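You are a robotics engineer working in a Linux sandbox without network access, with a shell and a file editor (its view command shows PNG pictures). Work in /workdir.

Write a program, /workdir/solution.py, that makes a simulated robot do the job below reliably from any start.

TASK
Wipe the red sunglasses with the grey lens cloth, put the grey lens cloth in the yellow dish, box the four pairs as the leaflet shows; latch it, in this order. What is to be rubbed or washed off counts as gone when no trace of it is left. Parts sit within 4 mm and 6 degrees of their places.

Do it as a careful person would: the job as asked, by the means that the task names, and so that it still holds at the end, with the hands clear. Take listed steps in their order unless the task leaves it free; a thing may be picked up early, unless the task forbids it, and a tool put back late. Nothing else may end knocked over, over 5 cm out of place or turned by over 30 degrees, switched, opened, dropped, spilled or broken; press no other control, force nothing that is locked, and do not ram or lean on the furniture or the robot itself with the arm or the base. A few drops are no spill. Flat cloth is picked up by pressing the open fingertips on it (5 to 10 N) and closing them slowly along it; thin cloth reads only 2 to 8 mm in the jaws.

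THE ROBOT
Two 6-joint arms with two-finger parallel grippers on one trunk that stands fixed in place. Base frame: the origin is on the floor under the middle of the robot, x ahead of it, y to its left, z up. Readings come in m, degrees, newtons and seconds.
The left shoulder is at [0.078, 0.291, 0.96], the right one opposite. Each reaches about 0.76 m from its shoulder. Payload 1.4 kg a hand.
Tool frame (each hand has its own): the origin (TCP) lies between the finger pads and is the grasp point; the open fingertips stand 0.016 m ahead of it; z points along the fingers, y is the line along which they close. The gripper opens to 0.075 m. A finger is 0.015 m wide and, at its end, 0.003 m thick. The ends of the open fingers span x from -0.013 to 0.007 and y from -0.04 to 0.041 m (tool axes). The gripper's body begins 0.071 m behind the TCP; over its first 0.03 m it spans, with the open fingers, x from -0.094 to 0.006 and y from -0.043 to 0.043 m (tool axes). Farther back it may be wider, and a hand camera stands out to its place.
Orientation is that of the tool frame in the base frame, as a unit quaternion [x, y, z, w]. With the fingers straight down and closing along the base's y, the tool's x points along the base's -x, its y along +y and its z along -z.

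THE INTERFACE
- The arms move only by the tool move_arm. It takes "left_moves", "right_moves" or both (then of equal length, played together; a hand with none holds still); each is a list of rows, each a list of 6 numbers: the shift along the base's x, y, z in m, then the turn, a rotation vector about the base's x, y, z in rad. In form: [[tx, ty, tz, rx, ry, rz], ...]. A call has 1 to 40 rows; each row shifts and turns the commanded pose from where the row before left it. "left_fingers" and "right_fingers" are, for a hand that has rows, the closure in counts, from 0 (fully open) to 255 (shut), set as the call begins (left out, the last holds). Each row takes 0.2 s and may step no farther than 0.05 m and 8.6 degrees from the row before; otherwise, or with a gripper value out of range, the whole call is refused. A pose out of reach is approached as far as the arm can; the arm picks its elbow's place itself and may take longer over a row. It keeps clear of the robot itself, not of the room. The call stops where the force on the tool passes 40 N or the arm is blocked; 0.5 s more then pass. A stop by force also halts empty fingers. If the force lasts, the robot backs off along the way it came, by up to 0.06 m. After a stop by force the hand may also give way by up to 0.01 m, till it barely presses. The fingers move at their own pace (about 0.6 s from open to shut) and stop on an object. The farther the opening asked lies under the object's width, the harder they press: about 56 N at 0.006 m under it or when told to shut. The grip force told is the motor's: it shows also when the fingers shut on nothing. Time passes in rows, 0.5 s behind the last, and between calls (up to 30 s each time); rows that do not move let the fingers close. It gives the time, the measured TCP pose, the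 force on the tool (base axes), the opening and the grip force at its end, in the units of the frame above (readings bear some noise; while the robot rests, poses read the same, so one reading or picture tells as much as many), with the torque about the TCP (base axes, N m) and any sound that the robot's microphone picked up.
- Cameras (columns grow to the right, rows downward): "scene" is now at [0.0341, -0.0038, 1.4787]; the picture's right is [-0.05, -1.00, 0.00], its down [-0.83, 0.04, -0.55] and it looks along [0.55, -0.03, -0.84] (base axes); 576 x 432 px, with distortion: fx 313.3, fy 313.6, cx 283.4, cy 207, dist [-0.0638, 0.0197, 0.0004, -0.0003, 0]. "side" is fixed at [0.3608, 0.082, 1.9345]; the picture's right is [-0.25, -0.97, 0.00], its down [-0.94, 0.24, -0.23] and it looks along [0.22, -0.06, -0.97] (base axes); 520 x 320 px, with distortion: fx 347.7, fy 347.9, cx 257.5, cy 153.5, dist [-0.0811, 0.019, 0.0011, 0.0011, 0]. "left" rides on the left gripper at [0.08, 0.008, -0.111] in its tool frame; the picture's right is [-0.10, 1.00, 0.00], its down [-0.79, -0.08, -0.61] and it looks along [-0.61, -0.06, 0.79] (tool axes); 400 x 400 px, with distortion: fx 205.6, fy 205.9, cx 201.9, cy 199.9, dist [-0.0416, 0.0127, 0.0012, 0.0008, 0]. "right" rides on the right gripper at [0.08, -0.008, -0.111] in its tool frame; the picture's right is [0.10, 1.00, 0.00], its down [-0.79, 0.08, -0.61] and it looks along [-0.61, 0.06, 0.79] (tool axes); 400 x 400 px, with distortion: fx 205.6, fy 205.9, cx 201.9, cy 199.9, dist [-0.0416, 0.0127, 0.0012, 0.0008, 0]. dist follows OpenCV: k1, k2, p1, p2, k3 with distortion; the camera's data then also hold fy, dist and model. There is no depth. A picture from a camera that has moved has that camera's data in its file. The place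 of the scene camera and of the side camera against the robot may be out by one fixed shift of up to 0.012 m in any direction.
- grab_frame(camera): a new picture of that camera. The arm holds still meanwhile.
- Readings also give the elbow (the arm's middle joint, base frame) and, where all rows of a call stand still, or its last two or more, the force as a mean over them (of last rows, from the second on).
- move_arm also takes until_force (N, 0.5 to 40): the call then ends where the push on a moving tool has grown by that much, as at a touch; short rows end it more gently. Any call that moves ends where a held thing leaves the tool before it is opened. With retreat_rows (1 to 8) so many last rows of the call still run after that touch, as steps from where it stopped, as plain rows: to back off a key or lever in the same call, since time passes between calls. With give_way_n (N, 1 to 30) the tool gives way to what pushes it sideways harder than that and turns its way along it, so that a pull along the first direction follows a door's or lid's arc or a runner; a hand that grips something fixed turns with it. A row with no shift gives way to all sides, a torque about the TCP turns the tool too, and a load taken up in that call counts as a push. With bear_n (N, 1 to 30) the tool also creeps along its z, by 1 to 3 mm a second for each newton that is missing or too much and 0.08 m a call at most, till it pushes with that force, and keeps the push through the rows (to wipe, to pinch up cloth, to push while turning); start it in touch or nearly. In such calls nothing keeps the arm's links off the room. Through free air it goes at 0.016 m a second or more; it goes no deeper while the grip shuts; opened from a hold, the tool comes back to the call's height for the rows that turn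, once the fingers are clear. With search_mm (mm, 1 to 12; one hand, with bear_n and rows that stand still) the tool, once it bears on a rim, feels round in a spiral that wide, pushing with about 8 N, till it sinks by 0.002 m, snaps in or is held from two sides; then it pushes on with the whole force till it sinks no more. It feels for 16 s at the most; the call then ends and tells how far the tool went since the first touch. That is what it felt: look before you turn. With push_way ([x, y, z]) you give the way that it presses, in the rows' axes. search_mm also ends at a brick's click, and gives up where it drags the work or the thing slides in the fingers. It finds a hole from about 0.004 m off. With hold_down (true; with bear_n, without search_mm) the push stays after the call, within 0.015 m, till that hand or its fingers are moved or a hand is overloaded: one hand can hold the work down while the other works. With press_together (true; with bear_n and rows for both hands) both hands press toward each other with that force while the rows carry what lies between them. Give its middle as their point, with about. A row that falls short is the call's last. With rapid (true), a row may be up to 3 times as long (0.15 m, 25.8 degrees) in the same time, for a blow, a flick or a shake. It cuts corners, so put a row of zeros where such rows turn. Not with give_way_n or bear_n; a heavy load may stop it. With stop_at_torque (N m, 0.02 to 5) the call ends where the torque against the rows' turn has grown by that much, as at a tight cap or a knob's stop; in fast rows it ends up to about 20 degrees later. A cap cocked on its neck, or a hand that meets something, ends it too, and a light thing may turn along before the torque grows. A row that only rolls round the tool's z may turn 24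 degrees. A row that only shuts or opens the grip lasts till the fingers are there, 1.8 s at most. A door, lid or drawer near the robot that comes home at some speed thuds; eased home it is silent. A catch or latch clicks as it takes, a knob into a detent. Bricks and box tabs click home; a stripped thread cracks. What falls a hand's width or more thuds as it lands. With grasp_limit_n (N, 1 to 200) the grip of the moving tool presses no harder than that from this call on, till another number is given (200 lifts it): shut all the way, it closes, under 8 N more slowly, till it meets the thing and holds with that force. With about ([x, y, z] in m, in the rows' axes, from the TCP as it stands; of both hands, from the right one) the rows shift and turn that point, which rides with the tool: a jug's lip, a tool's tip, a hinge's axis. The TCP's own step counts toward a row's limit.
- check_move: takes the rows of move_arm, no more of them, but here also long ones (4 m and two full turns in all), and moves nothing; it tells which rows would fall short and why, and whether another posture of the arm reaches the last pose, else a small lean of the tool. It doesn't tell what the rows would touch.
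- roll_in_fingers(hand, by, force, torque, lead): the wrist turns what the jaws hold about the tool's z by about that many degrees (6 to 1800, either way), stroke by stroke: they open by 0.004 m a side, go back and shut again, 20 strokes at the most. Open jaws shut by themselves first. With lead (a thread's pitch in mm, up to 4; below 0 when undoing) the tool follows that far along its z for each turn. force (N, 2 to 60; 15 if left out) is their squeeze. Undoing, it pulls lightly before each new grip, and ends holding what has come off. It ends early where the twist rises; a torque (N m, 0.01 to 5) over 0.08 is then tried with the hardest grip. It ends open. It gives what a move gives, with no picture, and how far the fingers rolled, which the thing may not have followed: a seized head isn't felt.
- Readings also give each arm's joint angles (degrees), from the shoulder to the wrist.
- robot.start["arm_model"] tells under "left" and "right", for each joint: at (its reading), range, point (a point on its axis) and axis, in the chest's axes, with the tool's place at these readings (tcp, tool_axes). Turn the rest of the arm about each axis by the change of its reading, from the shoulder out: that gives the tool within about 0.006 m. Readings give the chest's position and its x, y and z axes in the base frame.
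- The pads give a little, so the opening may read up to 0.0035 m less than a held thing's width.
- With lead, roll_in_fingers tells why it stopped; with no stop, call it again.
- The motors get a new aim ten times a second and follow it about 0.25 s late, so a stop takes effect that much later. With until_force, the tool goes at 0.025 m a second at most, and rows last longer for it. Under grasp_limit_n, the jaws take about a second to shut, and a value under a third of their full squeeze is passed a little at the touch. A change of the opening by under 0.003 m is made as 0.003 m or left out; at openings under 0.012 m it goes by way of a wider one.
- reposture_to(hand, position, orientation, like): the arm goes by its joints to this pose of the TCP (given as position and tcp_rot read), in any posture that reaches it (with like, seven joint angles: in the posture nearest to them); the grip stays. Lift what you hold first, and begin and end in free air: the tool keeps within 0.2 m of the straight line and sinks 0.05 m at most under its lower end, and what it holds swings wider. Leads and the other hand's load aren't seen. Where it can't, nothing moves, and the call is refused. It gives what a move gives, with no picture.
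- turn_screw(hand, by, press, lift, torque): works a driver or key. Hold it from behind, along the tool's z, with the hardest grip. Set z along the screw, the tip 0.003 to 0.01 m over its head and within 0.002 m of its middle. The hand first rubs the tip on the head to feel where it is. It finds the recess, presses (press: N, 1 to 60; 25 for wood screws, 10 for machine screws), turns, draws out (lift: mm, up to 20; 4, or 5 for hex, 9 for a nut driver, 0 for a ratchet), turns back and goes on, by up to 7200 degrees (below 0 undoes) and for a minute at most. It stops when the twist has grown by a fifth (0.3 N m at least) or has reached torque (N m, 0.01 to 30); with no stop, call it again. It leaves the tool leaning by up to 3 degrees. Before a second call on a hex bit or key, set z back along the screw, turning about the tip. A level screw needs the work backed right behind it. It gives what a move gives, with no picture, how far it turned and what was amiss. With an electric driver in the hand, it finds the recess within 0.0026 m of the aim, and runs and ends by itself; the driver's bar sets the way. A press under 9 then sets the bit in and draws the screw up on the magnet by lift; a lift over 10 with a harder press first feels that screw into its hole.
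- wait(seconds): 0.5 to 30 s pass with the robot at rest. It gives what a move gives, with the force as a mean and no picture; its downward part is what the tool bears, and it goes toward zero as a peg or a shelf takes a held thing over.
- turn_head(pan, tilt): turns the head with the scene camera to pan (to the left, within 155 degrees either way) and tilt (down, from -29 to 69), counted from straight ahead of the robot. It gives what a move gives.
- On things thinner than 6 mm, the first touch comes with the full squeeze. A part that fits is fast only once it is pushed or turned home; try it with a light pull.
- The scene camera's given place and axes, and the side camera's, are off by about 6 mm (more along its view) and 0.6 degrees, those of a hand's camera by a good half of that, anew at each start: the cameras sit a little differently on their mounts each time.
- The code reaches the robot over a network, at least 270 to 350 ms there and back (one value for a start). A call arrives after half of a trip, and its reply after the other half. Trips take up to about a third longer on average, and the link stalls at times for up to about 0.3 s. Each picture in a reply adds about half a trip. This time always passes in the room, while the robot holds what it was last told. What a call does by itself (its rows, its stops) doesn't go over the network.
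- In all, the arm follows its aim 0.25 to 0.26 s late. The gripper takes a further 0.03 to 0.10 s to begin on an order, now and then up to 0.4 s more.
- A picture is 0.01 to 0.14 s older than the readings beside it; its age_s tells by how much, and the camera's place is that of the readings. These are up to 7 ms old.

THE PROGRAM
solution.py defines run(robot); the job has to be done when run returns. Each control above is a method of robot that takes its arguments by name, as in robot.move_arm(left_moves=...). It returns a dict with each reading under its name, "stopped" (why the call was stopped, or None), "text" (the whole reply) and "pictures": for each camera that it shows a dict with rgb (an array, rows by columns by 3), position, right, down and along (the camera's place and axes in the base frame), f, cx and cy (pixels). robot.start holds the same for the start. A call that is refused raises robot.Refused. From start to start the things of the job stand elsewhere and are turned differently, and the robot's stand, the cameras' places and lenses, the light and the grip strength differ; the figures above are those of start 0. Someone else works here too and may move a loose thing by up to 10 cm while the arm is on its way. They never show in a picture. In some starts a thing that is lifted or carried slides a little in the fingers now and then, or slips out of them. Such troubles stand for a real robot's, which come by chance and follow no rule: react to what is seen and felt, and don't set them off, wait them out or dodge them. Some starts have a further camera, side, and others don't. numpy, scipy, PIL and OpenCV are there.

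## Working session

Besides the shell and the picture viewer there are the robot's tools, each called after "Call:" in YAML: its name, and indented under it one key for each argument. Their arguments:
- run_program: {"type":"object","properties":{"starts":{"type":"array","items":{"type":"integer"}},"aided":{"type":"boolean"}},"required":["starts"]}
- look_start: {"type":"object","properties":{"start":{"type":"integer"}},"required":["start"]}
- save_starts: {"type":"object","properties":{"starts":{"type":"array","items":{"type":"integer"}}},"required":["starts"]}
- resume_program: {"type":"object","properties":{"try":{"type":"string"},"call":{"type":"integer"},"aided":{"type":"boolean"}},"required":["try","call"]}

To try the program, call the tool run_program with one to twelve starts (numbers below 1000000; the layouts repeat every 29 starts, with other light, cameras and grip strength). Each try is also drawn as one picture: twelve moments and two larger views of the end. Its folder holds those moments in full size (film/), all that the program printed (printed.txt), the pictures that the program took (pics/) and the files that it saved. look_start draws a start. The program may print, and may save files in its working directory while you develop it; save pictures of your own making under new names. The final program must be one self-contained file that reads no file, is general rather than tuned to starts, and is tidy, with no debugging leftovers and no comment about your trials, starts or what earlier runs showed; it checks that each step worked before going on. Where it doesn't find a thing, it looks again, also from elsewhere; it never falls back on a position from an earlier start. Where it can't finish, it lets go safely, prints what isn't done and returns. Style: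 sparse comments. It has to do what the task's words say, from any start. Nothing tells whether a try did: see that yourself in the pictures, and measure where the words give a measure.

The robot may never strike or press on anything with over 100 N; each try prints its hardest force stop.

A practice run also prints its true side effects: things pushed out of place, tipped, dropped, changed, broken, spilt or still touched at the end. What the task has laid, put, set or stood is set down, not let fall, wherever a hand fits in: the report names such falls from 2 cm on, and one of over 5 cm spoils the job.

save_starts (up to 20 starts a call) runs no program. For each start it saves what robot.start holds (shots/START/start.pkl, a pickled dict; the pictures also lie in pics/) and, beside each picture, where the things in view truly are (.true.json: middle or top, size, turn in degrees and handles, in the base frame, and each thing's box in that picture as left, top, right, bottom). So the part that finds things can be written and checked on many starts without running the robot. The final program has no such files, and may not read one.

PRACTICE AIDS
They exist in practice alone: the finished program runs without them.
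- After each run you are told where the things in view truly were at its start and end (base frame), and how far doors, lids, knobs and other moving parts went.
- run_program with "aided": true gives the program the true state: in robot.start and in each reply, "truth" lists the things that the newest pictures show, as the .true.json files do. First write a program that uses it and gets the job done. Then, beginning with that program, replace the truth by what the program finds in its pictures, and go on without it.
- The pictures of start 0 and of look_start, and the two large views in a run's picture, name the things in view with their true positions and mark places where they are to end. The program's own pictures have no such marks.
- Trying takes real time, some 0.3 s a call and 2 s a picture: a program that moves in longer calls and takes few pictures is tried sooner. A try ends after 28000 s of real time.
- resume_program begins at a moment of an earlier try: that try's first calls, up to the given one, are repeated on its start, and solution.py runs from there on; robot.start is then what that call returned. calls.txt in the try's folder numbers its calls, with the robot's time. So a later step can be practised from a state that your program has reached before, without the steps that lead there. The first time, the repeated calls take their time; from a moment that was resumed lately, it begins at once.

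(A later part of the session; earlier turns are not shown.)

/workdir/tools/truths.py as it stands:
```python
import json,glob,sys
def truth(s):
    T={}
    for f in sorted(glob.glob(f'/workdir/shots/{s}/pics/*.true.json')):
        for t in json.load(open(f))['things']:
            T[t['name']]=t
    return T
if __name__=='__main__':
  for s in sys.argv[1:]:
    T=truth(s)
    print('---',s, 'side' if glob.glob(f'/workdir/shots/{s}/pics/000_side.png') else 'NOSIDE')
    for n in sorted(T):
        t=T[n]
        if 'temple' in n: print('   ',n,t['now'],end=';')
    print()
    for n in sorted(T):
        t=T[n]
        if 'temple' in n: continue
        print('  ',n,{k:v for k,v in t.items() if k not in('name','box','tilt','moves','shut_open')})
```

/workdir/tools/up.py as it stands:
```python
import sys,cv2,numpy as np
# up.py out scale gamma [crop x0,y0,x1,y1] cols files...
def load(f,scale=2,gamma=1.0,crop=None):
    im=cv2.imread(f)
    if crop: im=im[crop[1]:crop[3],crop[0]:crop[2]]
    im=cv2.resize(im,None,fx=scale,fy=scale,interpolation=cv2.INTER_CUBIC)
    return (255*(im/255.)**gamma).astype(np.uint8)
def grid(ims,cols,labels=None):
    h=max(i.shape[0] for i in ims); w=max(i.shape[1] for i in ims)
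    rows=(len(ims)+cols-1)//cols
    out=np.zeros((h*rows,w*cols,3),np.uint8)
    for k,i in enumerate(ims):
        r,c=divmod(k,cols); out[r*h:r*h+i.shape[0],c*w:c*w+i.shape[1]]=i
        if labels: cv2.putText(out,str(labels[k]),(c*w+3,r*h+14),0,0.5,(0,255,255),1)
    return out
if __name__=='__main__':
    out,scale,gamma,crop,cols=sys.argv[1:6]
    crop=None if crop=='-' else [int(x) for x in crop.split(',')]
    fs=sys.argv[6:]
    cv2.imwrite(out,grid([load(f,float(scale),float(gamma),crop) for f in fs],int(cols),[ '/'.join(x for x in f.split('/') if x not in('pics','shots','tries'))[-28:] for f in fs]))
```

View /workdir/v/a.png

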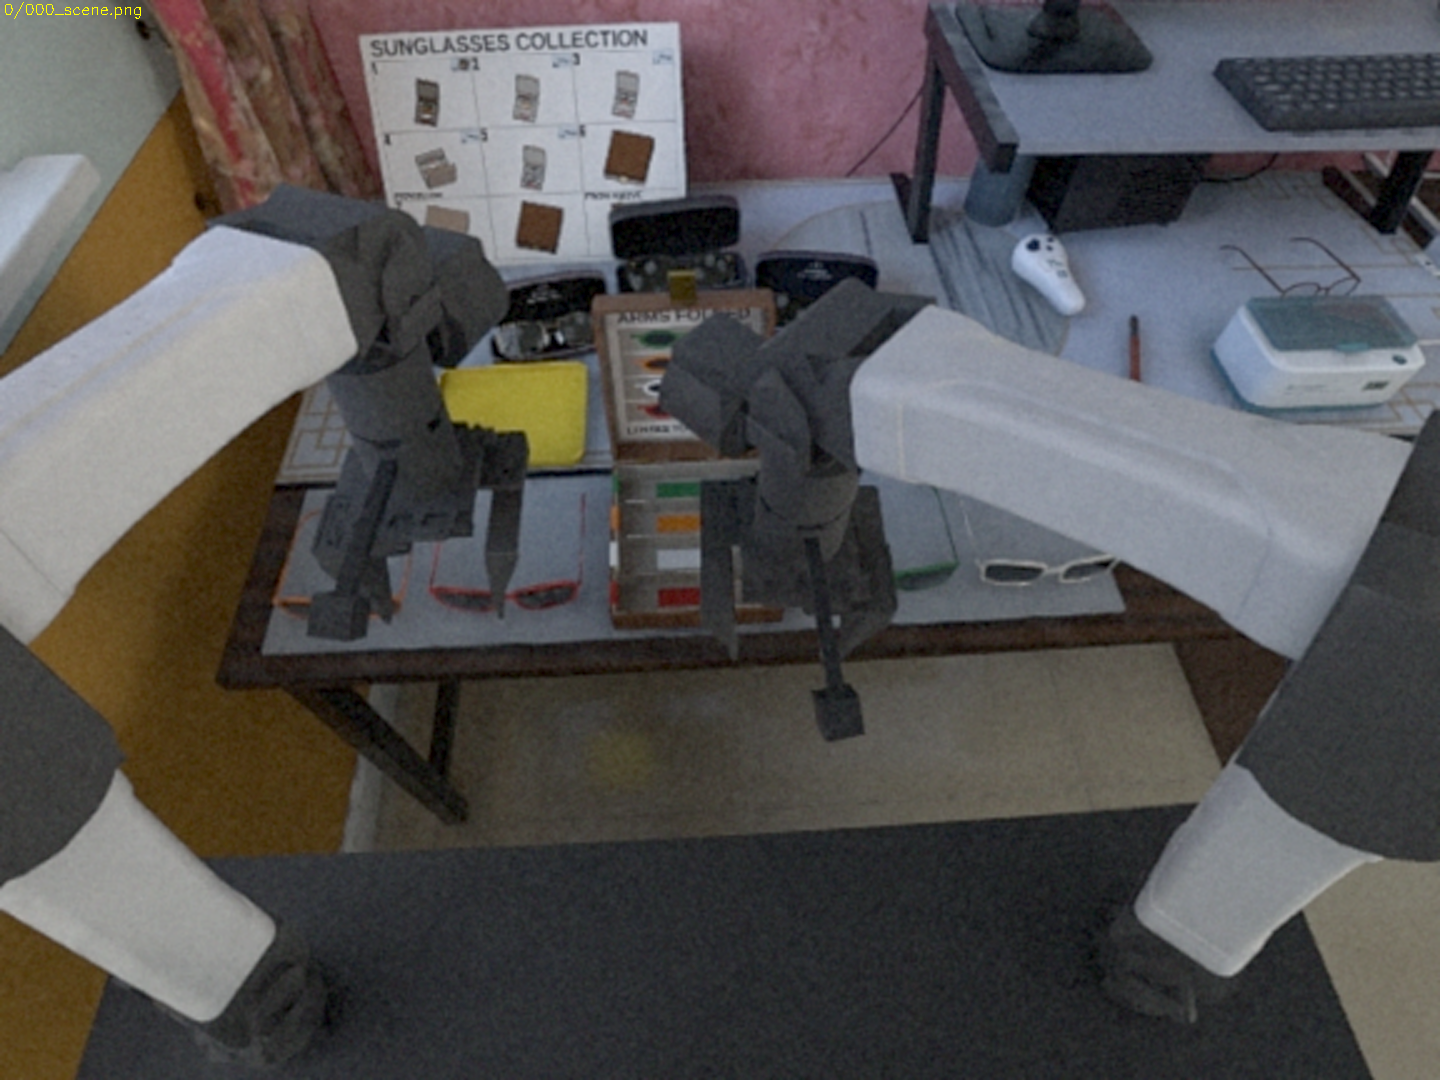

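View /workdir/v/b.png

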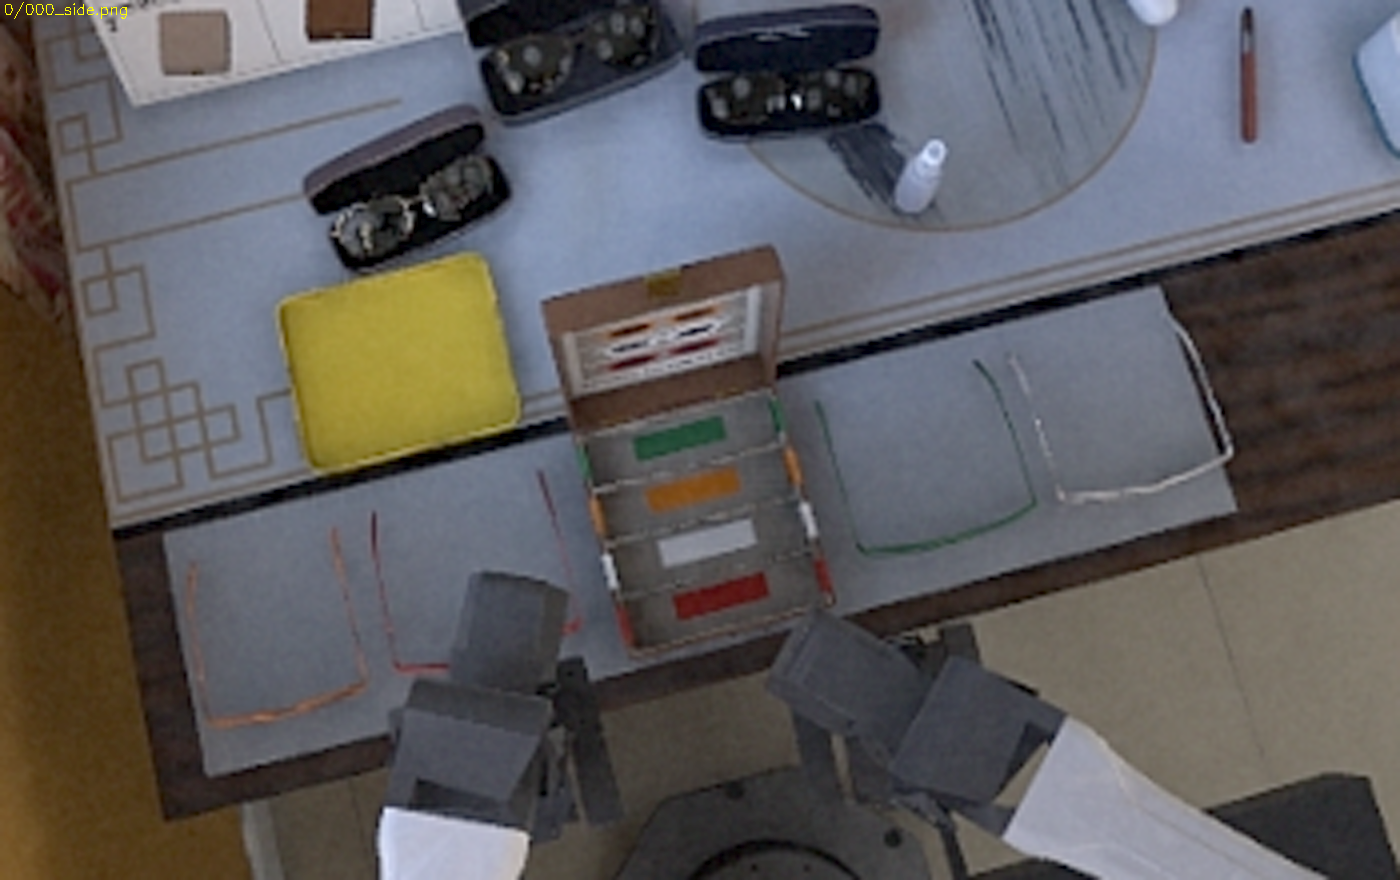

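View /workdir/v/c.png

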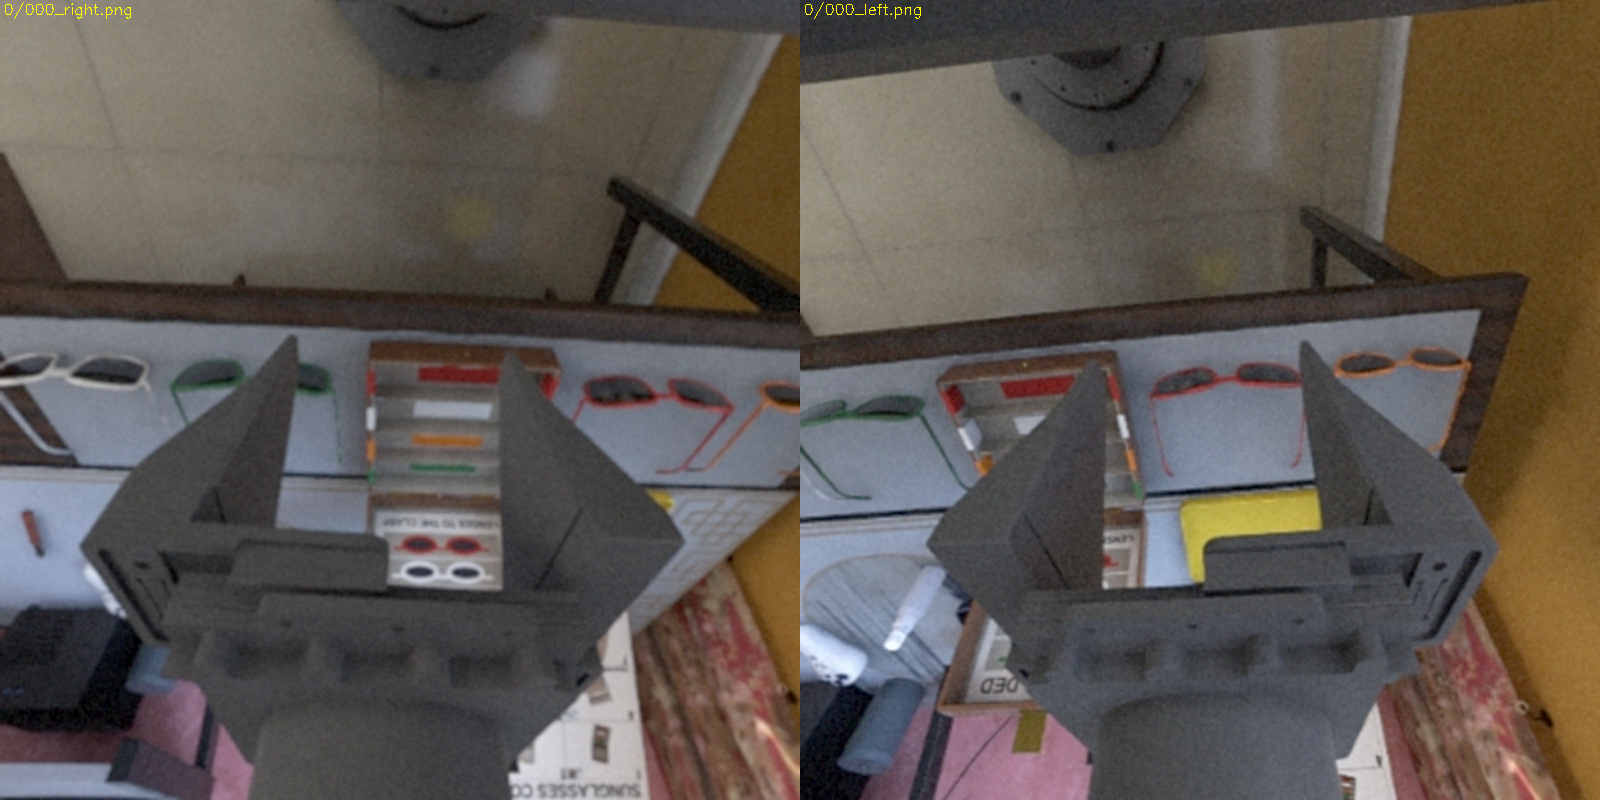

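```bash
cd /workdir; python3 - <<'E'
import sys; sys.path.insert(0,'tools')
from truths import truth
import glob,pickle
names=set()
for s in range(40):
    T=truth(s); names|=set(T)
    d=pickle.load(open(f'shots/{s}/start.pkl','rb'))
    def g(n):
        t=T.get(n)
        if not t: return '-'
        c=t.get('centre') or t.get('top')
        return f"{c[0]:.3f},{c[1]:.3f},{c[2]:.3f}/{t.get('yaw')}"
    print(s,'S' if 'side' in d['pictures'] else ' ', 'box',g('sunglasses box'),'R',g('red sunglasses'),'G',g('green sunglasses'),'O',g('orange sunglasses'),'W',g('white sunglasses'),'D',g('dish'),'C',[ (n,T[n]) for n in T if 'cloth' in n])
print(names)
E
python3 tools/up.py v/a.png 1 0.7 - 3 $(for i in 1 2 3 4 5 6 7 8 9; do echo shots/$i/pics/000_scene.png; done)
```

```text
0 S box 0.487,0.000,0.769/-90.0 R 0.426,0.195,0.776/-90.0 G 0.426,-0.195,0.776/-90.0 O 0.423,0.365,0.775/-90.0 W 0.426,-0.370,0.776/-90.0 D 0.686,0.219,0.754/-90.0 C []
1 S box 0.487,0.000,0.769/-90.0 R 0.426,0.195,0.776/-90.0 G 0.426,-0.195,0.776/-90.0 O 0.423,0.365,0.775/-90.0 W 0.426,-0.370,0.776/-90.0 D 0.686,0.219,0.754/-90.0 C []
2 S box 0.487,0.000,0.769/-90.0 R 0.426,0.195,0.776/-90.0 G 0.426,-0.195,0.776/-90.0 O 0.423,0.365,0.775/-90.0 W 0.426,-0.370,0.776/-90.0 D 0.686,0.219,0.754/-90.0 C []
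3 S box 0.487,-0.050,0.769/-90.0 R 0.426,0.145,0.776/-90.0 G 0.426,-0.245,0.776/-90.0 O 0.423,0.315,0.775/-90.0 W 0.426,-0.420,0.776/-90.0 D 0.686,0.169,0.754/-90.0 C []
4 S box 0.487,0.000,0.769/-90.0 R 0.426,0.195,0.776/-90.0 G 0.426,-0.195,0.776/-90.0 O 0.423,0.365,0.775/-90.0 W 0.426,-0.370,0.776/-90.0 D 0.686,0.219,0.754/-90.0 C []
5 S box 0.487,0.000,0.769/-90.0 R 0.426,0.195,0.776/-90.0 G 0.426,-0.195,0.776/-90.0 O 0.423,0.365,0.775/-90.0 W 0.426,-0.370,0.776/-90.0 D 0.686,0.219,0.754/-90.0 C []
6 S box 0.487,0.000,0.769/-90.0 R 0.426,0.195,0.776/-90.0 G 0.426,-0.195,0.776/-90.0 O 0.423,0.365,0.775/-90.0 W 0.426,-0.370,0.776/-90.0 D 0.686,0.219,0.754/-90.0 C []
7 S box 0.487,0.000,0.769/-90.0 R 0.426,0.195,0.776/-90.0 G 0.426,-0.195,0.776/-90.0 O 0.423,0.365,0.775/-90.0 W 0.426,-0.370,0.776/-90.0 D 0.686,0.219,0.754/-90.0 C []
8 S box 0.487,0.000,0.769/-90.0 R 0.426,0.195,0.776/-90.0 G 0.426,-0.195,0.776/-90.0 O 0.423,0.365,0.775/-90.0 W 0.426,-0.370,0.776/-90.0 D 0.686,0.219,0.754/-90.0 C []
9 S box 0.487,-0.050,0.769/-90.0 R 0.426,0.145,0.776/-90.0 G 0.426,-0.245,0.776/-90.0 O 0.423,0.315,0.775/-90.0 W 0.426,-0.420,0.776/-90.0 D 0.686,0.169,0.754/-90.0 C []
10 S box 0.437,-0.100,0.769/-90.0 R 0.376,0.095,0.776/-90.0 G 0.376,-0.295,0.776/-90.0 O 0.373,0.265,0.775/-90.0 W 0.376,-0.470,0.776/-90.0 D 0.636,0.119,0.754/-90.0 C []
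11 S box 0.437,0.000,0.769/-90.0 R 0.376,0.195,0.776/-90.0 G 0.376,-0.195,0.776/-90.0 O 0.373,0.365,0.775/-90.0 W 0.376,-0.370,0.776/-90.0 D 0.636,0.219,0.754/-90.0 C []
12 S box 0.437,0.050,0.769/-90.0 R 0.376,0.245,0.776/-90.0 G 0.376,-0.145,0.776/-90.0 O 0.373,0.415,0.775/-90.0 W 0.376,-0.320,0.776/-90.0 D 0.636,0.269,0.754/-90.0 C []
13 S box 0.487,0.000,0.769/-90.0 R 0.426,0.195,0.776/-90.0 G 0.426,-0.195,0.776/-90.0 O 0.423,0.365,0.775/-90.0 W 0.426,-0.370,0.776/-90.0 D 0.686,0.219,0.754/-90.0 C []
14 S box 0.487,-0.050,0.769/-90.0 R 0.426,0.145,0.776/-90.0 G 0.426,-0.245,0.776/-90.0 O 0.423,0.315,0.775/-90.0 W 0.426,-0.420,0.776/-90.0 D 0.686,0.169,0.754/-90.0 C []
15 S box 0.437,-0.100,0.769/-90.0 R 0.376,0.095,0.776/-90.0 G 0.376,-0.295,0.776/-90.0 O 0.373,0.265,0.775/-90.0 W 0.376,-0.470,0.776/-90.0 D 0.636,0.119,0.754/-90.0 C []
16 S box 0.437,0.000,0.769/-90.0 R 0.376,0.195,0.776/-90.0 G 0.376,-0.195,0.776/-90.0 O 0.373,0.365,0.775/-90.0 W 0.376,-0.370,0.776/-90.0 D 0.636,0.219,0.754/-90.0 C []
17 S box 0.437,0.050,0.769/-90.0 R 0.376,0.245,0.776/-90.0 G 0.376,-0.145,0.776/-90.0 O 0.373,0.415,0.775/-90.0 W 0.376,-0.320,0.776/-90.0 D 0.636,0.269,0.754/-90.0 C []
18 S box 0.487,0.000,0.769/-90.0 R 0.426,0.195,0.776/-90.0 G 0.426,-0.195,0.776/-90.0 O 0.423,0.365,0.775/-90.0 W 0.426,-0.370,0.776/-90.0 D 0.686,0.219,0.754/-90.0 C []
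19 S box 0.437,0.050,0.769/-90.0 R 0.376,0.245,0.776/-90.0 G 0.376,-0.145,0.776/-90.0 O 0.373,0.415,0.775/-90.0 W 0.376,-0.320,0.776/-90.0 D 0.636,0.269,0.754/-90.0 C []
20 S box 0.487,0.000,0.769/-90.0 R 0.426,0.195,0.776/-90.0 G 0.426,-0.195,0.776/-90.0 O 0.423,0.365,0.775/-90.0 W 0.426,-0.370,0.776/-90.0 D 0.686,0.219,0.754/-90.0 C []
21 S box 0.437,0.050,0.769/-90.0 R 0.376,0.245,0.776/-90.0 G 0.376,-0.145,0.776/-90.0 O 0.373,0.415,0.775/-90.0 W 0.376,-0.320,0.776/-90.0 D 0.636,0.269,0.754/-90.0 C []
22 S box 0.487,0.000,0.769/-90.0 R 0.426,0.195,0.776/-90.0 G 0.426,-0.195,0.776/-90.0 O 0.423,0.365,0.775/-90.0 W 0.426,-0.370,0.776/-90.0 D 0.686,0.219,0.754/-90.0 C []
23 S box 0.487,0.000,0.769/-90.0 R 0.426,0.195,0.776/-90.0 G 0.426,-0.195,0.776/-90.0 O 0.423,0.365,0.775/-90.0 W 0.426,-0.370,0.776/-90.0 D 0.686,0.219,0.754/-90.0 C []
24 S box 0.487,0.000,0.769/-90.0 R 0.426,0.195,0.776/-90.0 G 0.426,-0.195,0.776/-90.0 O 0.423,0.365,0.775/-90.0 W 0.426,-0.370,0.776/-90.0 D 0.686,0.219,0.754/-90.0 C []
25 S box 0.487,0.000,0.769/-90.0 R 0.426,0.195,0.776/-90.0 G 0.426,-0.195,0.776/-90.0 O 0.423,0.365,0.775/-90.0 W 0.426,-0.370,0.776/-90.0 D 0.686,0.219,0.754/-90.0 C []
26 S box 0.487,0.000,0.769/-90.0 R 0.426,0.195,0.776/-90.0 G 0.426,-0.195,0.776/-90.0 O 0.423,0.365,0.775/-90.0 W 0.426,-0.370,0.776/-90.0 D 0.686,0.219,0.754/-90.0 C []
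27 S box 0.487,0.000,0.769/-90.0 R 0.426,0.195,0.776/-90.0 G 0.426,-0.195,0.776/-90.0 O 0.423,0.365,0.775/-90.0 W 0.426,-0.370,0.776/-90.0 D 0.686,0.219,0.754/-90.0 C []
28 S box 0.487,0.000,0.769/-90.0 R 0.426,0.195,0.776/-90.0 G 0.426,-0.195,0.776/-90.0 O 0.423,0.365,0.775/-90.0 W 0.426,-0.370,0.776/-90.0 D 0.686,0.219,0.754/-90.0 C []
29 S box 0.487,0.000,0.769/-90.0 R 0.426,0.195,0.776/-90.0 G 0.426,-0.195,0.776/-90.0 O 0.423,0.365,0.775/-90.0 W 0.426,-0.370,0.776/-90.0 D 0.686,0.219,0.754/-90.0 C []
30 S box 0.487,0.000,0.769/-90.0 R 0.426,0.195,0.776/-90.0 G 0.426,-0.195,0.776/-90.0 O 0.423,0.365,0.775/-90.0 W 0.426,-0.370,0.776/-90.0 D 0.686,0.219,0.754/-90.0 C []
31 S box 0.487,0.000,0.769/-90.0 R 0.426,0.195,0.776/-90.0 G 0.426,-0.195,0.776/-90.0 O 0.423,0.365,0.775/-90.0 W 0.426,-0.370,0.776/-90.0 D 0.686,0.219,0.754/-90.0 C []
32 S box 0.487,-0.050,0.769/-90.0 R 0.426,0.145,0.776/-90.0 G 0.426,-0.245,0.776/-90.0 O 0.423,0.315,0.775/-90.0 W 0.426,-0.420,0.776/-90.0 D 0.686,0.169,0.754/-90.0 C []
33 S box 0.487,0.000,0.769/-90.0 R 0.426,0.195,0.776/-90.0 G 0.426,-0.195,0.776/-90.0 O 0.423,0.365,0.775/-90.0 W 0.426,-0.370,0.776/-90.0 D 0.686,0.219,0.754/-90.0 C []
34 S box 0.487,0.000,0.769/-90.0 R 0.426,0.195,0.776/-90.0 G 0.426,-0.195,0.776/-90.0 O 0.423,0.365,0.775/-90.0 W 0.426,-0.370,0.776/-90.0 D 0.686,0.219,0.754/-90.0 C []
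35 S box 0.487,0.000,0.769/-90.0 R 0.426,0.195,0.776/-90.0 G 0.426,-0.195,0.776/-90.0 O 0.423,0.365,0.775/-90.0 W 0.426,-0.370,0.776/-90.0 D 0.686,0.219,0.754/-90.0 C []
36 S box 0.487,0.000,0.769/-90.0 R 0.426,0.195,0.776/-90.0 G 0.426,-0.195,0.776/-90.0 O 0.423,0.365,0.775/-90.0 W 0.426,-0.370,0.776/-90.0 D 0.686,0.219,0.754/-90.0 C []
37 S box 0.487,0.000,0.769/-90.0 R 0.426,0.195,0.776/-90.0 G 0.426,-0.195,0.776/-90.0 O 0.423,0.365,0.775/-90.0 W 0.426,-0.370,0.776/-90.0 D 0.686,0.219,0.754/-90.0 C []
38 S box 0.487,-0.050,0.769/-90.0 R 0.426,0.145,0.776/-90.0 G 0.426,-0.245,0.776/-90.0 O 0.423,0.315,0.775/-90.0 W 0.426,-0.420,0.776/-90.0 D 0.686,0.169,0.754/-90.0 C []
39 S box 0.437,-0.100,0.769/-90.0 R 0.376,0.095,0.776/-90.0 G 0.376,-0.295,0.776/-90.0 O 0.373,0.265,0.775/-90.0 W 0.376,-0.470,0.776/-90.0 D 0.636,0.119,0.754/-90.0 C []
{'padded display board', 'yellow dish', 'sunglasses box', 'red sunglasses', 'red sunglasses right temple', 'green sunglasses', 'green sunglasses left temple', 'orange sunglasses right temple', 'white sunglasses left temple', 'green sunglasses right temple', 'orange sunglasses left temple', 'white sunglasses right temple', 'white sunglasses', 'brass clasp', 'red sunglasses left temple', 'sunglasses box lid', 'dish', 'orange sunglasses'}
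```

View /workdir/v/a.png

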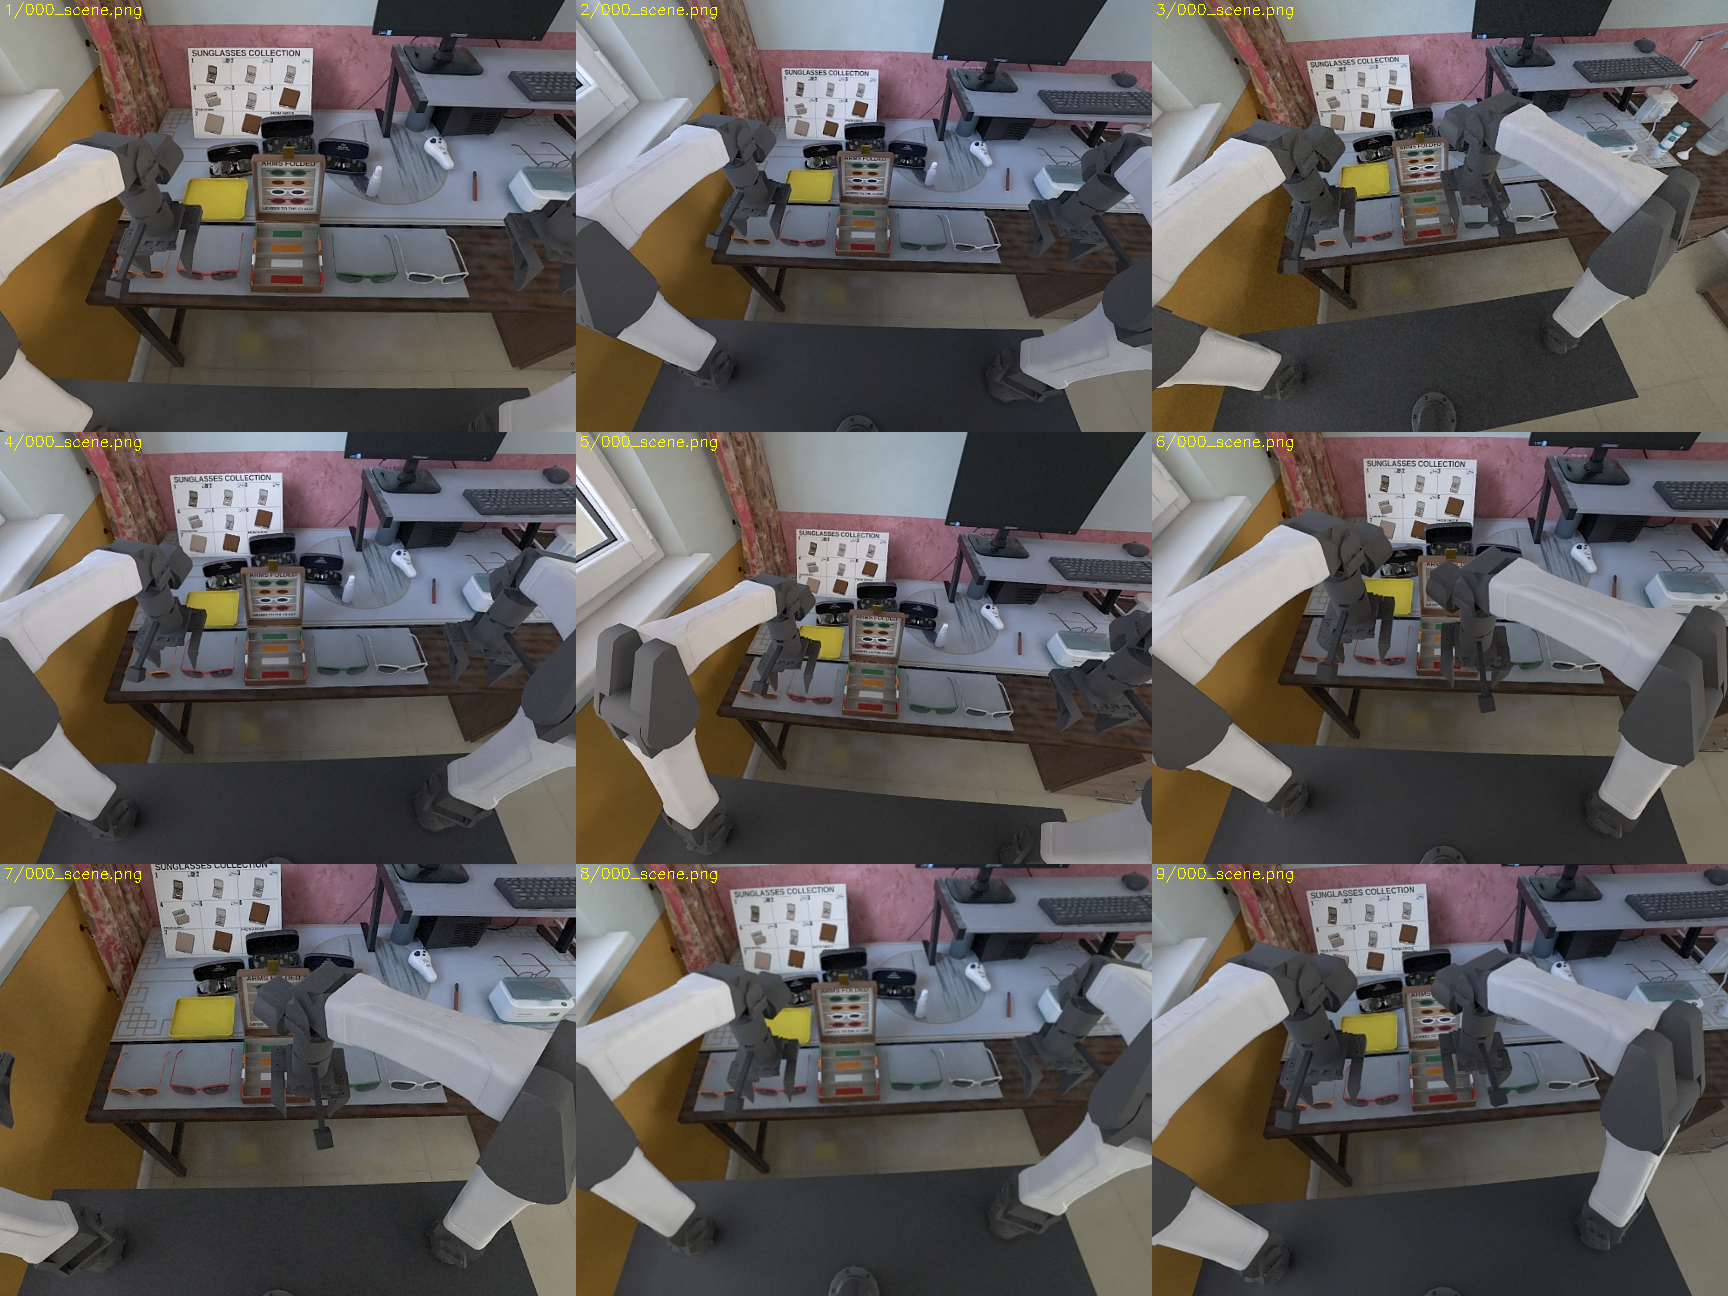

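```bash
cd /workdir; grep -l "yellow dish" shots/*/pics/*.true.json; python3 - <<'E'
import sys; sys.path.insert(0,'tools')
from truths import truth
import pickle
for s in range(40):
    T=truth(s)
    if 'yellow dish' in T: print(s,T['yellow dish'])
    d=pickle.load(open(f'shots/{s}/start.pkl','rb'))
    p=d['pictures']
    if s<30: print(s,d['left_position'],d['right_position'],d['head pan, tilt'],[(k,p[k]['rgb'].shape[:2],p[k]['f']) for k in p],p['side']['position'],p['scene']['position'],d['chest position'])
E
python3 tools/up.py v/a.png 1 0.7 - 3 $(for i in 1 2 3 4 5 6 7 8 9 10 11 12; do echo shots/$i/pics/000_side.png; done)
```

```text
shots/16/pics/000_left.true.json
shots/16/pics/000_right.true.json
shots/16/pics/000_scene.true.json
shots/16/pics/000_side.true.json
shots/31/pics/000_left.true.json
shots/31/pics/000_right.true.json
shots/31/pics/000_scene.true.json
shots/31/pics/000_side.true.json
shots/38/pics/000_left.true.json
shots/38/pics/000_right.true.json
shots/38/pics/000_scene.true.json
shots/38/pics/000_side.true.json
0 [0.2905, 0.1679, 1.0072] [0.2681, -0.0687, 0.971] [-2.7, 56.6] [('scene', (432, 576), 313.3), ('right', (400, 400), 205.6), ('left', (400, 400), 205.6), ('side', (320, 520), 347.7)] [0.3608 0.082  1.9345] [ 0.0341 -0.0038  1.4787] [0.0, -0.0001, 0.96]
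1 [0.3295, 0.2199, 0.9712] [0.2868, -0.4283, 1.0105] [1.9, 49.8] [('scene', (432, 576), 322.8), ('right', (400, 400), 205.6), ('left', (400, 400), 205.6), ('side', (320, 520), 194.1)] [0.4673 0.084  1.9078] [0.0427 0.0029 1.4887] [0.0, -0.0002, 0.96]
2 [0.3201, 0.2346, 1.0007] [0.2887, -0.426, 1.0013] [2.4, 52.9] [('scene', (432, 576), 244.9), ('right', (400, 400), 205.6), ('left', (400, 400), 205.6), ('side', (320, 520), 300.4)] [ 0.4753 -0.3359  1.8751] [0.0389 0.0035 1.4841] [-0.0, 0.0, 0.9601]
3 [0.2872, 0.1731, 1.015] [0.3027, -0.141, 1.0211] [-7.5, 55.2] [('scene', (432, 576), 242.9), ('right', (400, 400), 205.6), ('left', (400, 400), 205.6), ('side', (320, 520), 236.7)] [ 0.4685 -0.1888  1.9497] [ 0.0353 -0.0107  1.4807] [0.0002, -0.0001, 0.9599]
4 [0.3403, 0.2099, 0.9717] [0.2821, -0.4266, 0.9684] [-1.4, 53.8] [('scene', (432, 576), 278.4), ('right', (400, 400), 205.6), ('left', (400, 400), 205.6), ('side', (320, 520), 214.1)] [0.4651 0.0779 1.9292] [ 0.0378 -0.0021  1.4827] [0.0001, 0.0001, 0.9599]
5 [0.3454, 0.1921, 0.9727] [0.2861, -0.4284, 1.0096] [5.2, 47.3] [('scene', (432, 576), 244.1), ('right', (400, 400), 205.6), ('left', (400, 400), 205.6), ('side', (320, 520), 333.3)] [0.4008 0.0695 1.925 ] [0.0452 0.0083 1.4927] [-0.0001, 0.0, 0.9599]
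6 [0.2931, 0.1667, 1.0168] [0.2701, -0.0444, 0.9737] [2.5, 55.7] [('scene', (432, 576), 279.6), ('right', (400, 400), 205.6), ('left', (400, 400), 205.6), ('side', (320, 520), 316.7)] [0.5426 0.344  1.8451] [0.0353 0.0034 1.4799] [0.0001, 0.0, 0.96]
7 [0.2356, 0.4924, 1.0046] [0.2687, -0.0618, 0.9714] [-1.0, 57.9] [('scene', (432, 576), 307.8), ('right', (400, 400), 205.6), ('left', (400, 400), 205.6), ('side', (320, 520), 235.5)] [ 0.425  -0.0456  1.9177] [ 3.2500e-02 -1.4000e-03  1.4769e+00] [0.0002, -0.0, 0.9601]
8 [0.2969, 0.1523, 0.9728] [0.284, -0.427, 0.9671] [-2.6, 56.7] [('scene', (432, 576), 283.0), ('right', (400, 400), 205.6), ('left', (400, 400), 205.6), ('side', (320, 520), 216.0)] [0.4192 0.216  1.9136] [ 0.0341 -0.0037  1.4786] [-0.0001, 0.0001, 0.9599]
9 [0.2933, 0.1645, 1.0242] [0.3213, -0.0965, 0.9721] [-5.4, 56.5] [('scene', (432, 576), 290.3), ('right', (400, 400), 205.6), ('left', (400, 400), 205.6), ('side', (320, 520), 274.7)] [ 0.2915 -0.2426  1.9087] [ 0.0341 -0.0075  1.4788] [-0.0001, -0.0001, 0.96]
10 [0.2529, 0.0955, 1.026] [0.2842, -0.1748, 1.0025] [-11.5, 59.0] [('scene', (432, 576), 262.2), ('right', (400, 400), 205.6), ('left', (400, 400), 205.6), ('side', (320, 520), 241.1)] [ 0.3659 -0.2464  1.9394] [ 0.0295 -0.0154  1.4754] [-0.0001, 0.0, 0.96]
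11 [0.3078, 0.2509, 1.0068] [0.2713, -0.0422, 0.9734] [-1.5, 58.3] [('scene', (432, 576), 317.5), ('right', (400, 400), 205.6), ('left', (400, 400), 205.6), ('side', (320, 520), 248.3)] [ 0.337  -0.1648  1.9328] [ 0.0319 -0.002   1.4764] [-0.0001, -0.0001, 0.9602]
12 [0.3172, 0.2377, 1.0231] [0.2688, -0.0261, 0.9732] [0.2, 58.4] [('scene', (432, 576), 237.5), ('right', (400, 400), 205.6), ('left', (400, 400), 205.6), ('side', (320, 520), 278.8)] [0.4428 0.3117 1.9192] [3.1900e-02 3.0000e-04 1.4764e+00] [0.0, -0.0, 0.9598]
13 [0.335, 0.2098, 0.9716] [0.2703, -0.0578, 0.9994] [1.0, 56.2] [('scene', (432, 576), 303.1), ('right', (400, 400), 205.6), ('left', (400, 400), 205.6), ('side', (320, 520), 364.2)] [0.3165 0.1252 1.9228] [3.4800e-02 1.4000e-03 1.4793e+00] [-0.0001, 0.0001, 0.96]
14 [0.3084, 0.1204, 0.9726] [0.2703, -0.4499, 0.9689] [-5.9, 56.5] [('scene', (432, 576), 296.3), ('right', (400, 400), 205.6), ('left', (400, 400), 205.6), ('side', (320, 520), 262.5)] [ 0.3785 -0.341   1.9033] [ 0.0339 -0.0083  1.4789] [-0.0002, 0.0001, 0.96]
15 [0.3218, 0.1012, 0.972] [0.2836, -0.1716, 1.0119] [-8.9, 58.9] [('scene', (432, 576), 264.2), ('right', (400, 400), 205.6), ('left', (400, 400), 205.6), ('side', (320, 520), 268.9)] [ 0.4113 -0.093   1.9531] [ 0.0302 -0.0119  1.4755] [-0.0001, -0.0, 0.9599]
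16 {'name': 'yellow dish', 'centre': [0.636, 0.219, 0.759], 'size': [0.19, 0.16, 0.018], 'yaw': -90.0, 'tilt': 0, 'foot_top_z': [0.75, 0.768], 'box': [215, 134, 261, 179]}
16 [0.2895, 0.1646, 1.023] [0.2696, -0.0608, 1.0143] [0.7, 58.2] [('scene', (432, 576), 242.4), ('right', (400, 400), 205.6), ('left', (400, 400), 205.6), ('side', (320, 520), 229.9)] [0.414  0.2579 1.9184] [3.2100e-02 1.0000e-03 1.4765e+00] [-0.0001, 0.0, 0.9602]
17 [0.3238, 0.231, 0.9712] [0.2722, -0.0259, 0.9964] [6.7, 57.5] [('scene', (432, 576), 259.7), ('right', (400, 400), 205.6), ('left', (400, 400), 205.6), ('side', (320, 520), 336.7)] [0.4798 0.4586 1.8675] [0.0325 0.0092 1.4774] [0.0001, -0.0002, 0.9599]
18 [0.3002, 0.1533, 0.9713] [0.285, -0.4279, 0.9994] [-0.9, 60.9] [('scene', (432, 576), 313.7), ('right', (400, 400), 205.6), ('left', (400, 400), 205.6), ('side', (320, 520), 210.5)] [0.4898 0.0715 1.9519] [ 2.8300e-02 -1.2000e-03  1.4729e+00] [-0.0002, 0.0, 0.96]
19 [0.2988, 0.2639, 1.0103] [0.2669, -0.038, 0.9719] [4.0, 58.5] [('scene', (432, 576), 273.5), ('right', (400, 400), 205.6), ('left', (400, 400), 205.6), ('side', (320, 520), 236.8)] [ 0.4281 -0.0025  1.9535] [0.0315 0.0054 1.476 ] [0.0001, -0.0, 0.96]
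20 [0.3442, 0.1917, 0.9727] [0.3179, -0.0995, 0.9718] [1.3, 55.9] [('scene', (432, 576), 237.6), ('right', (400, 400), 205.6), ('left', (400, 400), 205.6), ('side', (320, 520), 213.1)] [0.4613 0.215  1.9287] [0.0351 0.0018 1.4797] [-0.0001, 0.0002, 0.96]
21 [0.3304, 0.3065, 0.9721] [0.2692, -0.0114, 0.9735] [3.6, 58.5] [('scene', (432, 576), 326.8), ('right', (400, 400), 205.6), ('left', (400, 400), 205.6), ('side', (320, 520), 243.6)] [ 0.4344 -0.1127  1.943 ] [0.0315 0.0048 1.4761] [-0.0, 0.0, 0.9599]
22 [0.3345, 0.2094, 0.9718] [0.2695, -0.0475, 0.974] [-1.8, 55.7] [('scene', (432, 576), 322.1), ('right', (400, 400), 205.6), ('left', (400, 400), 205.6), ('side', (320, 520), 244.3)] [0.5139 0.1047 1.9498] [ 0.0354 -0.0026  1.48  ] [-0.0002, -0.0001, 0.9599]
23 [0.3248, 0.2173, 0.9725] [0.2888, -0.4293, 0.9994] [3.2, 62.3] [('scene', (432, 576), 320.2), ('right', (400, 400), 205.6), ('left', (400, 400), 205.6), ('side', (320, 520), 320.1)] [0.4618 0.0445 1.9519] [0.0261 0.0041 1.4711] [-0.0, -0.0, 0.9598]
24 [0.2989, 0.1575, 0.9723] [0.2676, -0.0623, 0.973] [-1.4, 55.7] [('scene', (432, 576), 312.0), ('right', (400, 400), 205.6), ('left', (400, 400), 205.6), ('side', (320, 520), 247.6)] [ 0.3555 -0.0482  1.9391] [ 0.0354 -0.002   1.48  ] [0.0002, -0.0001, 0.9599]
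25 [0.327, 0.2226, 0.9995] [0.2718, -0.0421, 0.9719] [-0.9, 56.2] [('scene', (432, 576), 320.4), ('right', (400, 400), 205.6), ('left', (400, 400), 205.6), ('side', (320, 520), 275.9)] [ 0.3993 -0.3542  1.8858] [ 3.4800e-02 -1.3000e-03  1.4793e+00] [-0.0, -0.0002, 0.96]
26 [0.2971, 0.1514, 1.0008] [0.2841, -0.4272, 0.9686] [-1.5, 48.4] [('scene', (432, 576), 303.3), ('right', (400, 400), 205.6), ('left', (400, 400), 205.6), ('side', (320, 520), 236.7)] [0.4916 0.0693 1.9521] [ 0.0443 -0.0023  1.491 ] [0.0001, 0.0001, 0.9601]
27 [0.3236, 0.2325, 1.0033] [0.2834, -0.4279, 0.9686] [3.1, 59.7] [('scene', (432, 576), 288.7), ('right', (400, 400), 205.6), ('left', (400, 400), 205.6), ('side', (320, 520), 226.6)] [ 0.4337 -0.1714  1.9377] [0.03   0.004  1.4745] [0.0, 0.0002, 0.96]
28 [0.2969, 0.1498, 0.972] [0.2846, -0.4274, 1.0085] [1.4, 52.3] [('scene', (432, 576), 292.3), ('right', (400, 400), 205.6), ('left', (400, 400), 205.6), ('side', (320, 520), 269.9)] [ 0.4608 -0.174   1.9397] [0.0398 0.0021 1.485 ] [-0.0001, -0.0, 0.9601]
29 [0.3104, 0.2487, 0.9717] [0.284, -0.4279, 0.9898] [-7.5, 54.8] [('scene', (432, 576), 256.4), ('right', (400, 400), 205.6), ('left', (400, 400), 205.6), ('side', (320, 520), 252.2)] [ 0.3939 -0.2343  1.9181] [ 0.0359 -0.0108  1.4813] [-0.0001, -0.0, 0.96]
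31 {'name': 'yellow dish', 'centre': [0.686, 0.219, 0.759], 'size': [0.19, 0.16, 0.018], 'yaw': -90.0, 'tilt': 0, 'foot_top_z': [0.75, 0.768], 'box': [183, 114, 233, 156]}
38 {'name': 'yellow dish', 'centre': [0.686, 0.169, 0.759], 'size': [0.19, 0.16, 0.018], 'yaw': -90.0, 'tilt': 0, 'foot_top_z': [0.75, 0.768], 'box': [273, 97, 314, 139]}
```

View /workdir/v/a.png

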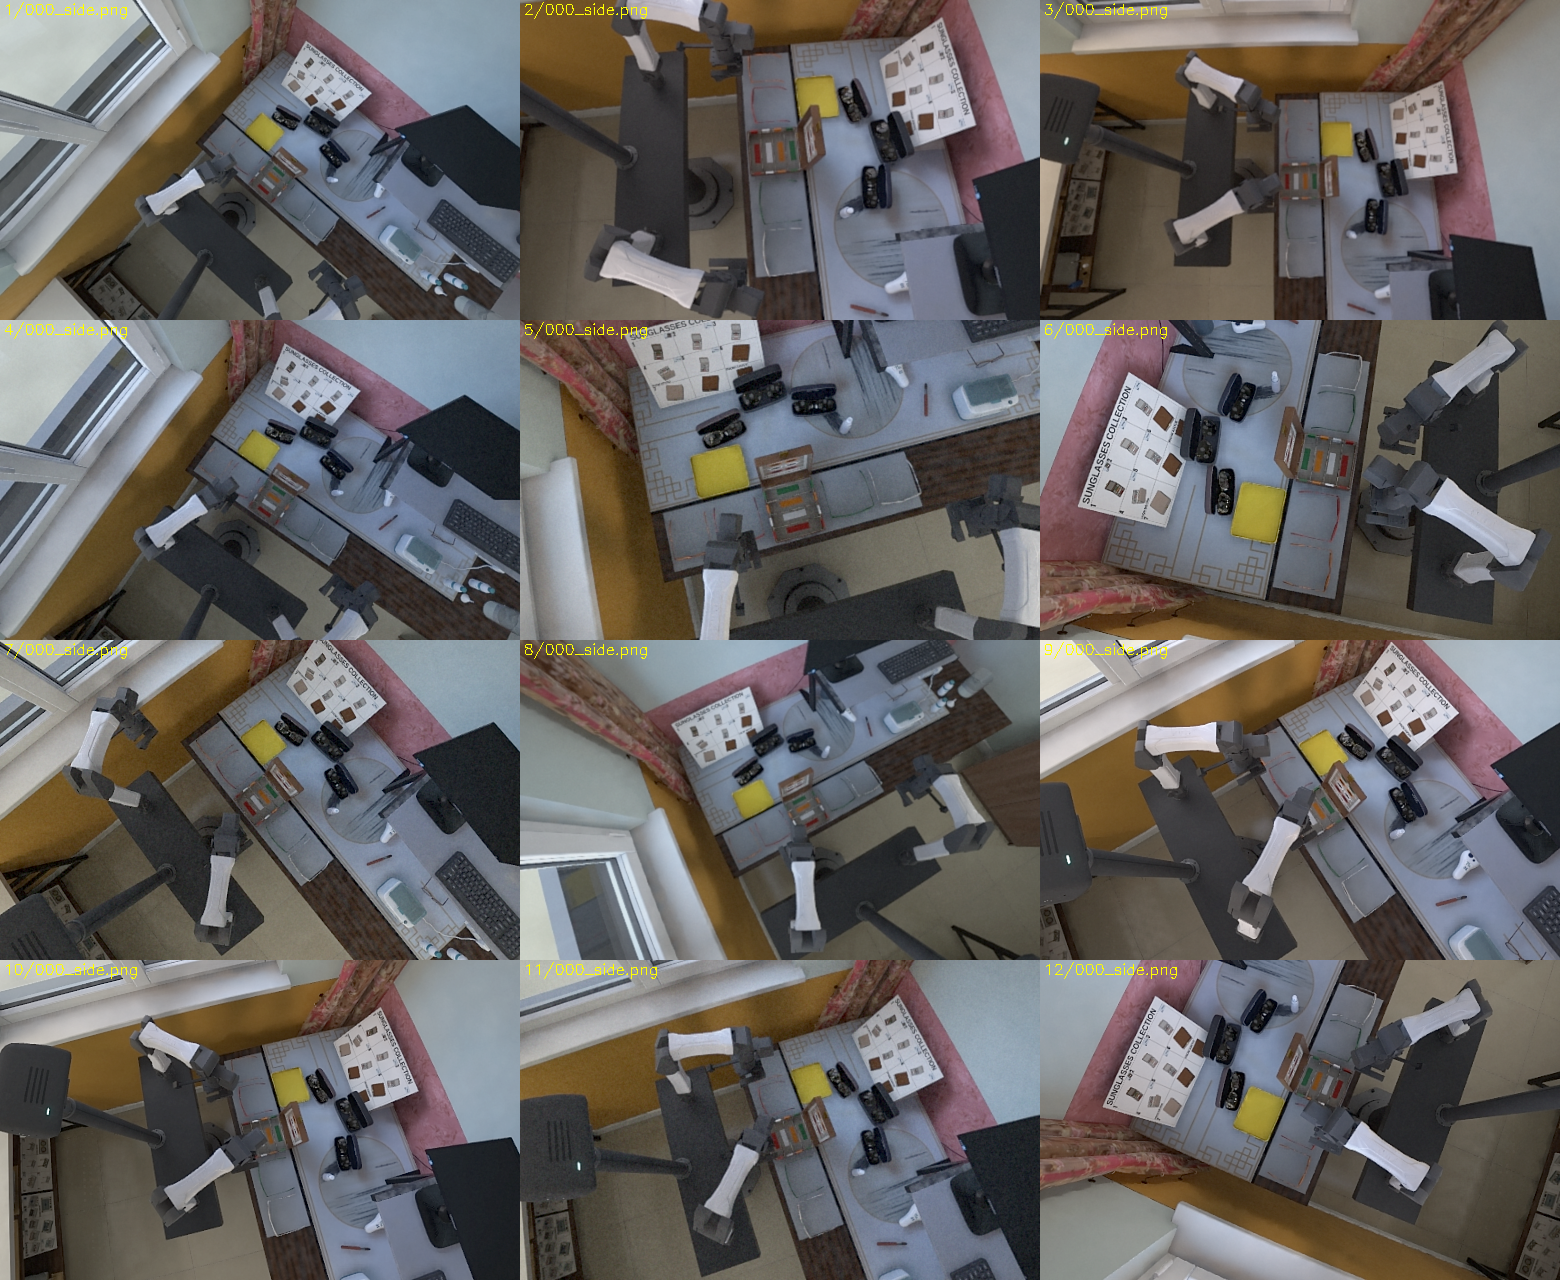

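```bash
cd /workdir; cat > solution.py <<'E'
def run(robot):
    print([t['name'] for t in robot.start.get('truth',{}).get('things',[])] if isinstance(robot.start.get('truth'),dict) else robot.start.get('truth'))
    print([m for m in dir(robot) if not m.startswith('_')])
    for pan,tilt in [(0,45),(-45,45),(-90,55),(45,50),(0,69)]:
        r=robot.turn_head(pan=pan,tilt=tilt)
        print(r['text'][:200], list(r.keys()), list(r['pictures'].keys()))
        if not r['pictures']: r=robot.grab_frame(camera='scene')
        t=r.get('truth')
        if isinstance(t,dict): t=t['things']
        print([x for x in t if 'sungl' not in x['name']])
E
```

```text
(no output)
```

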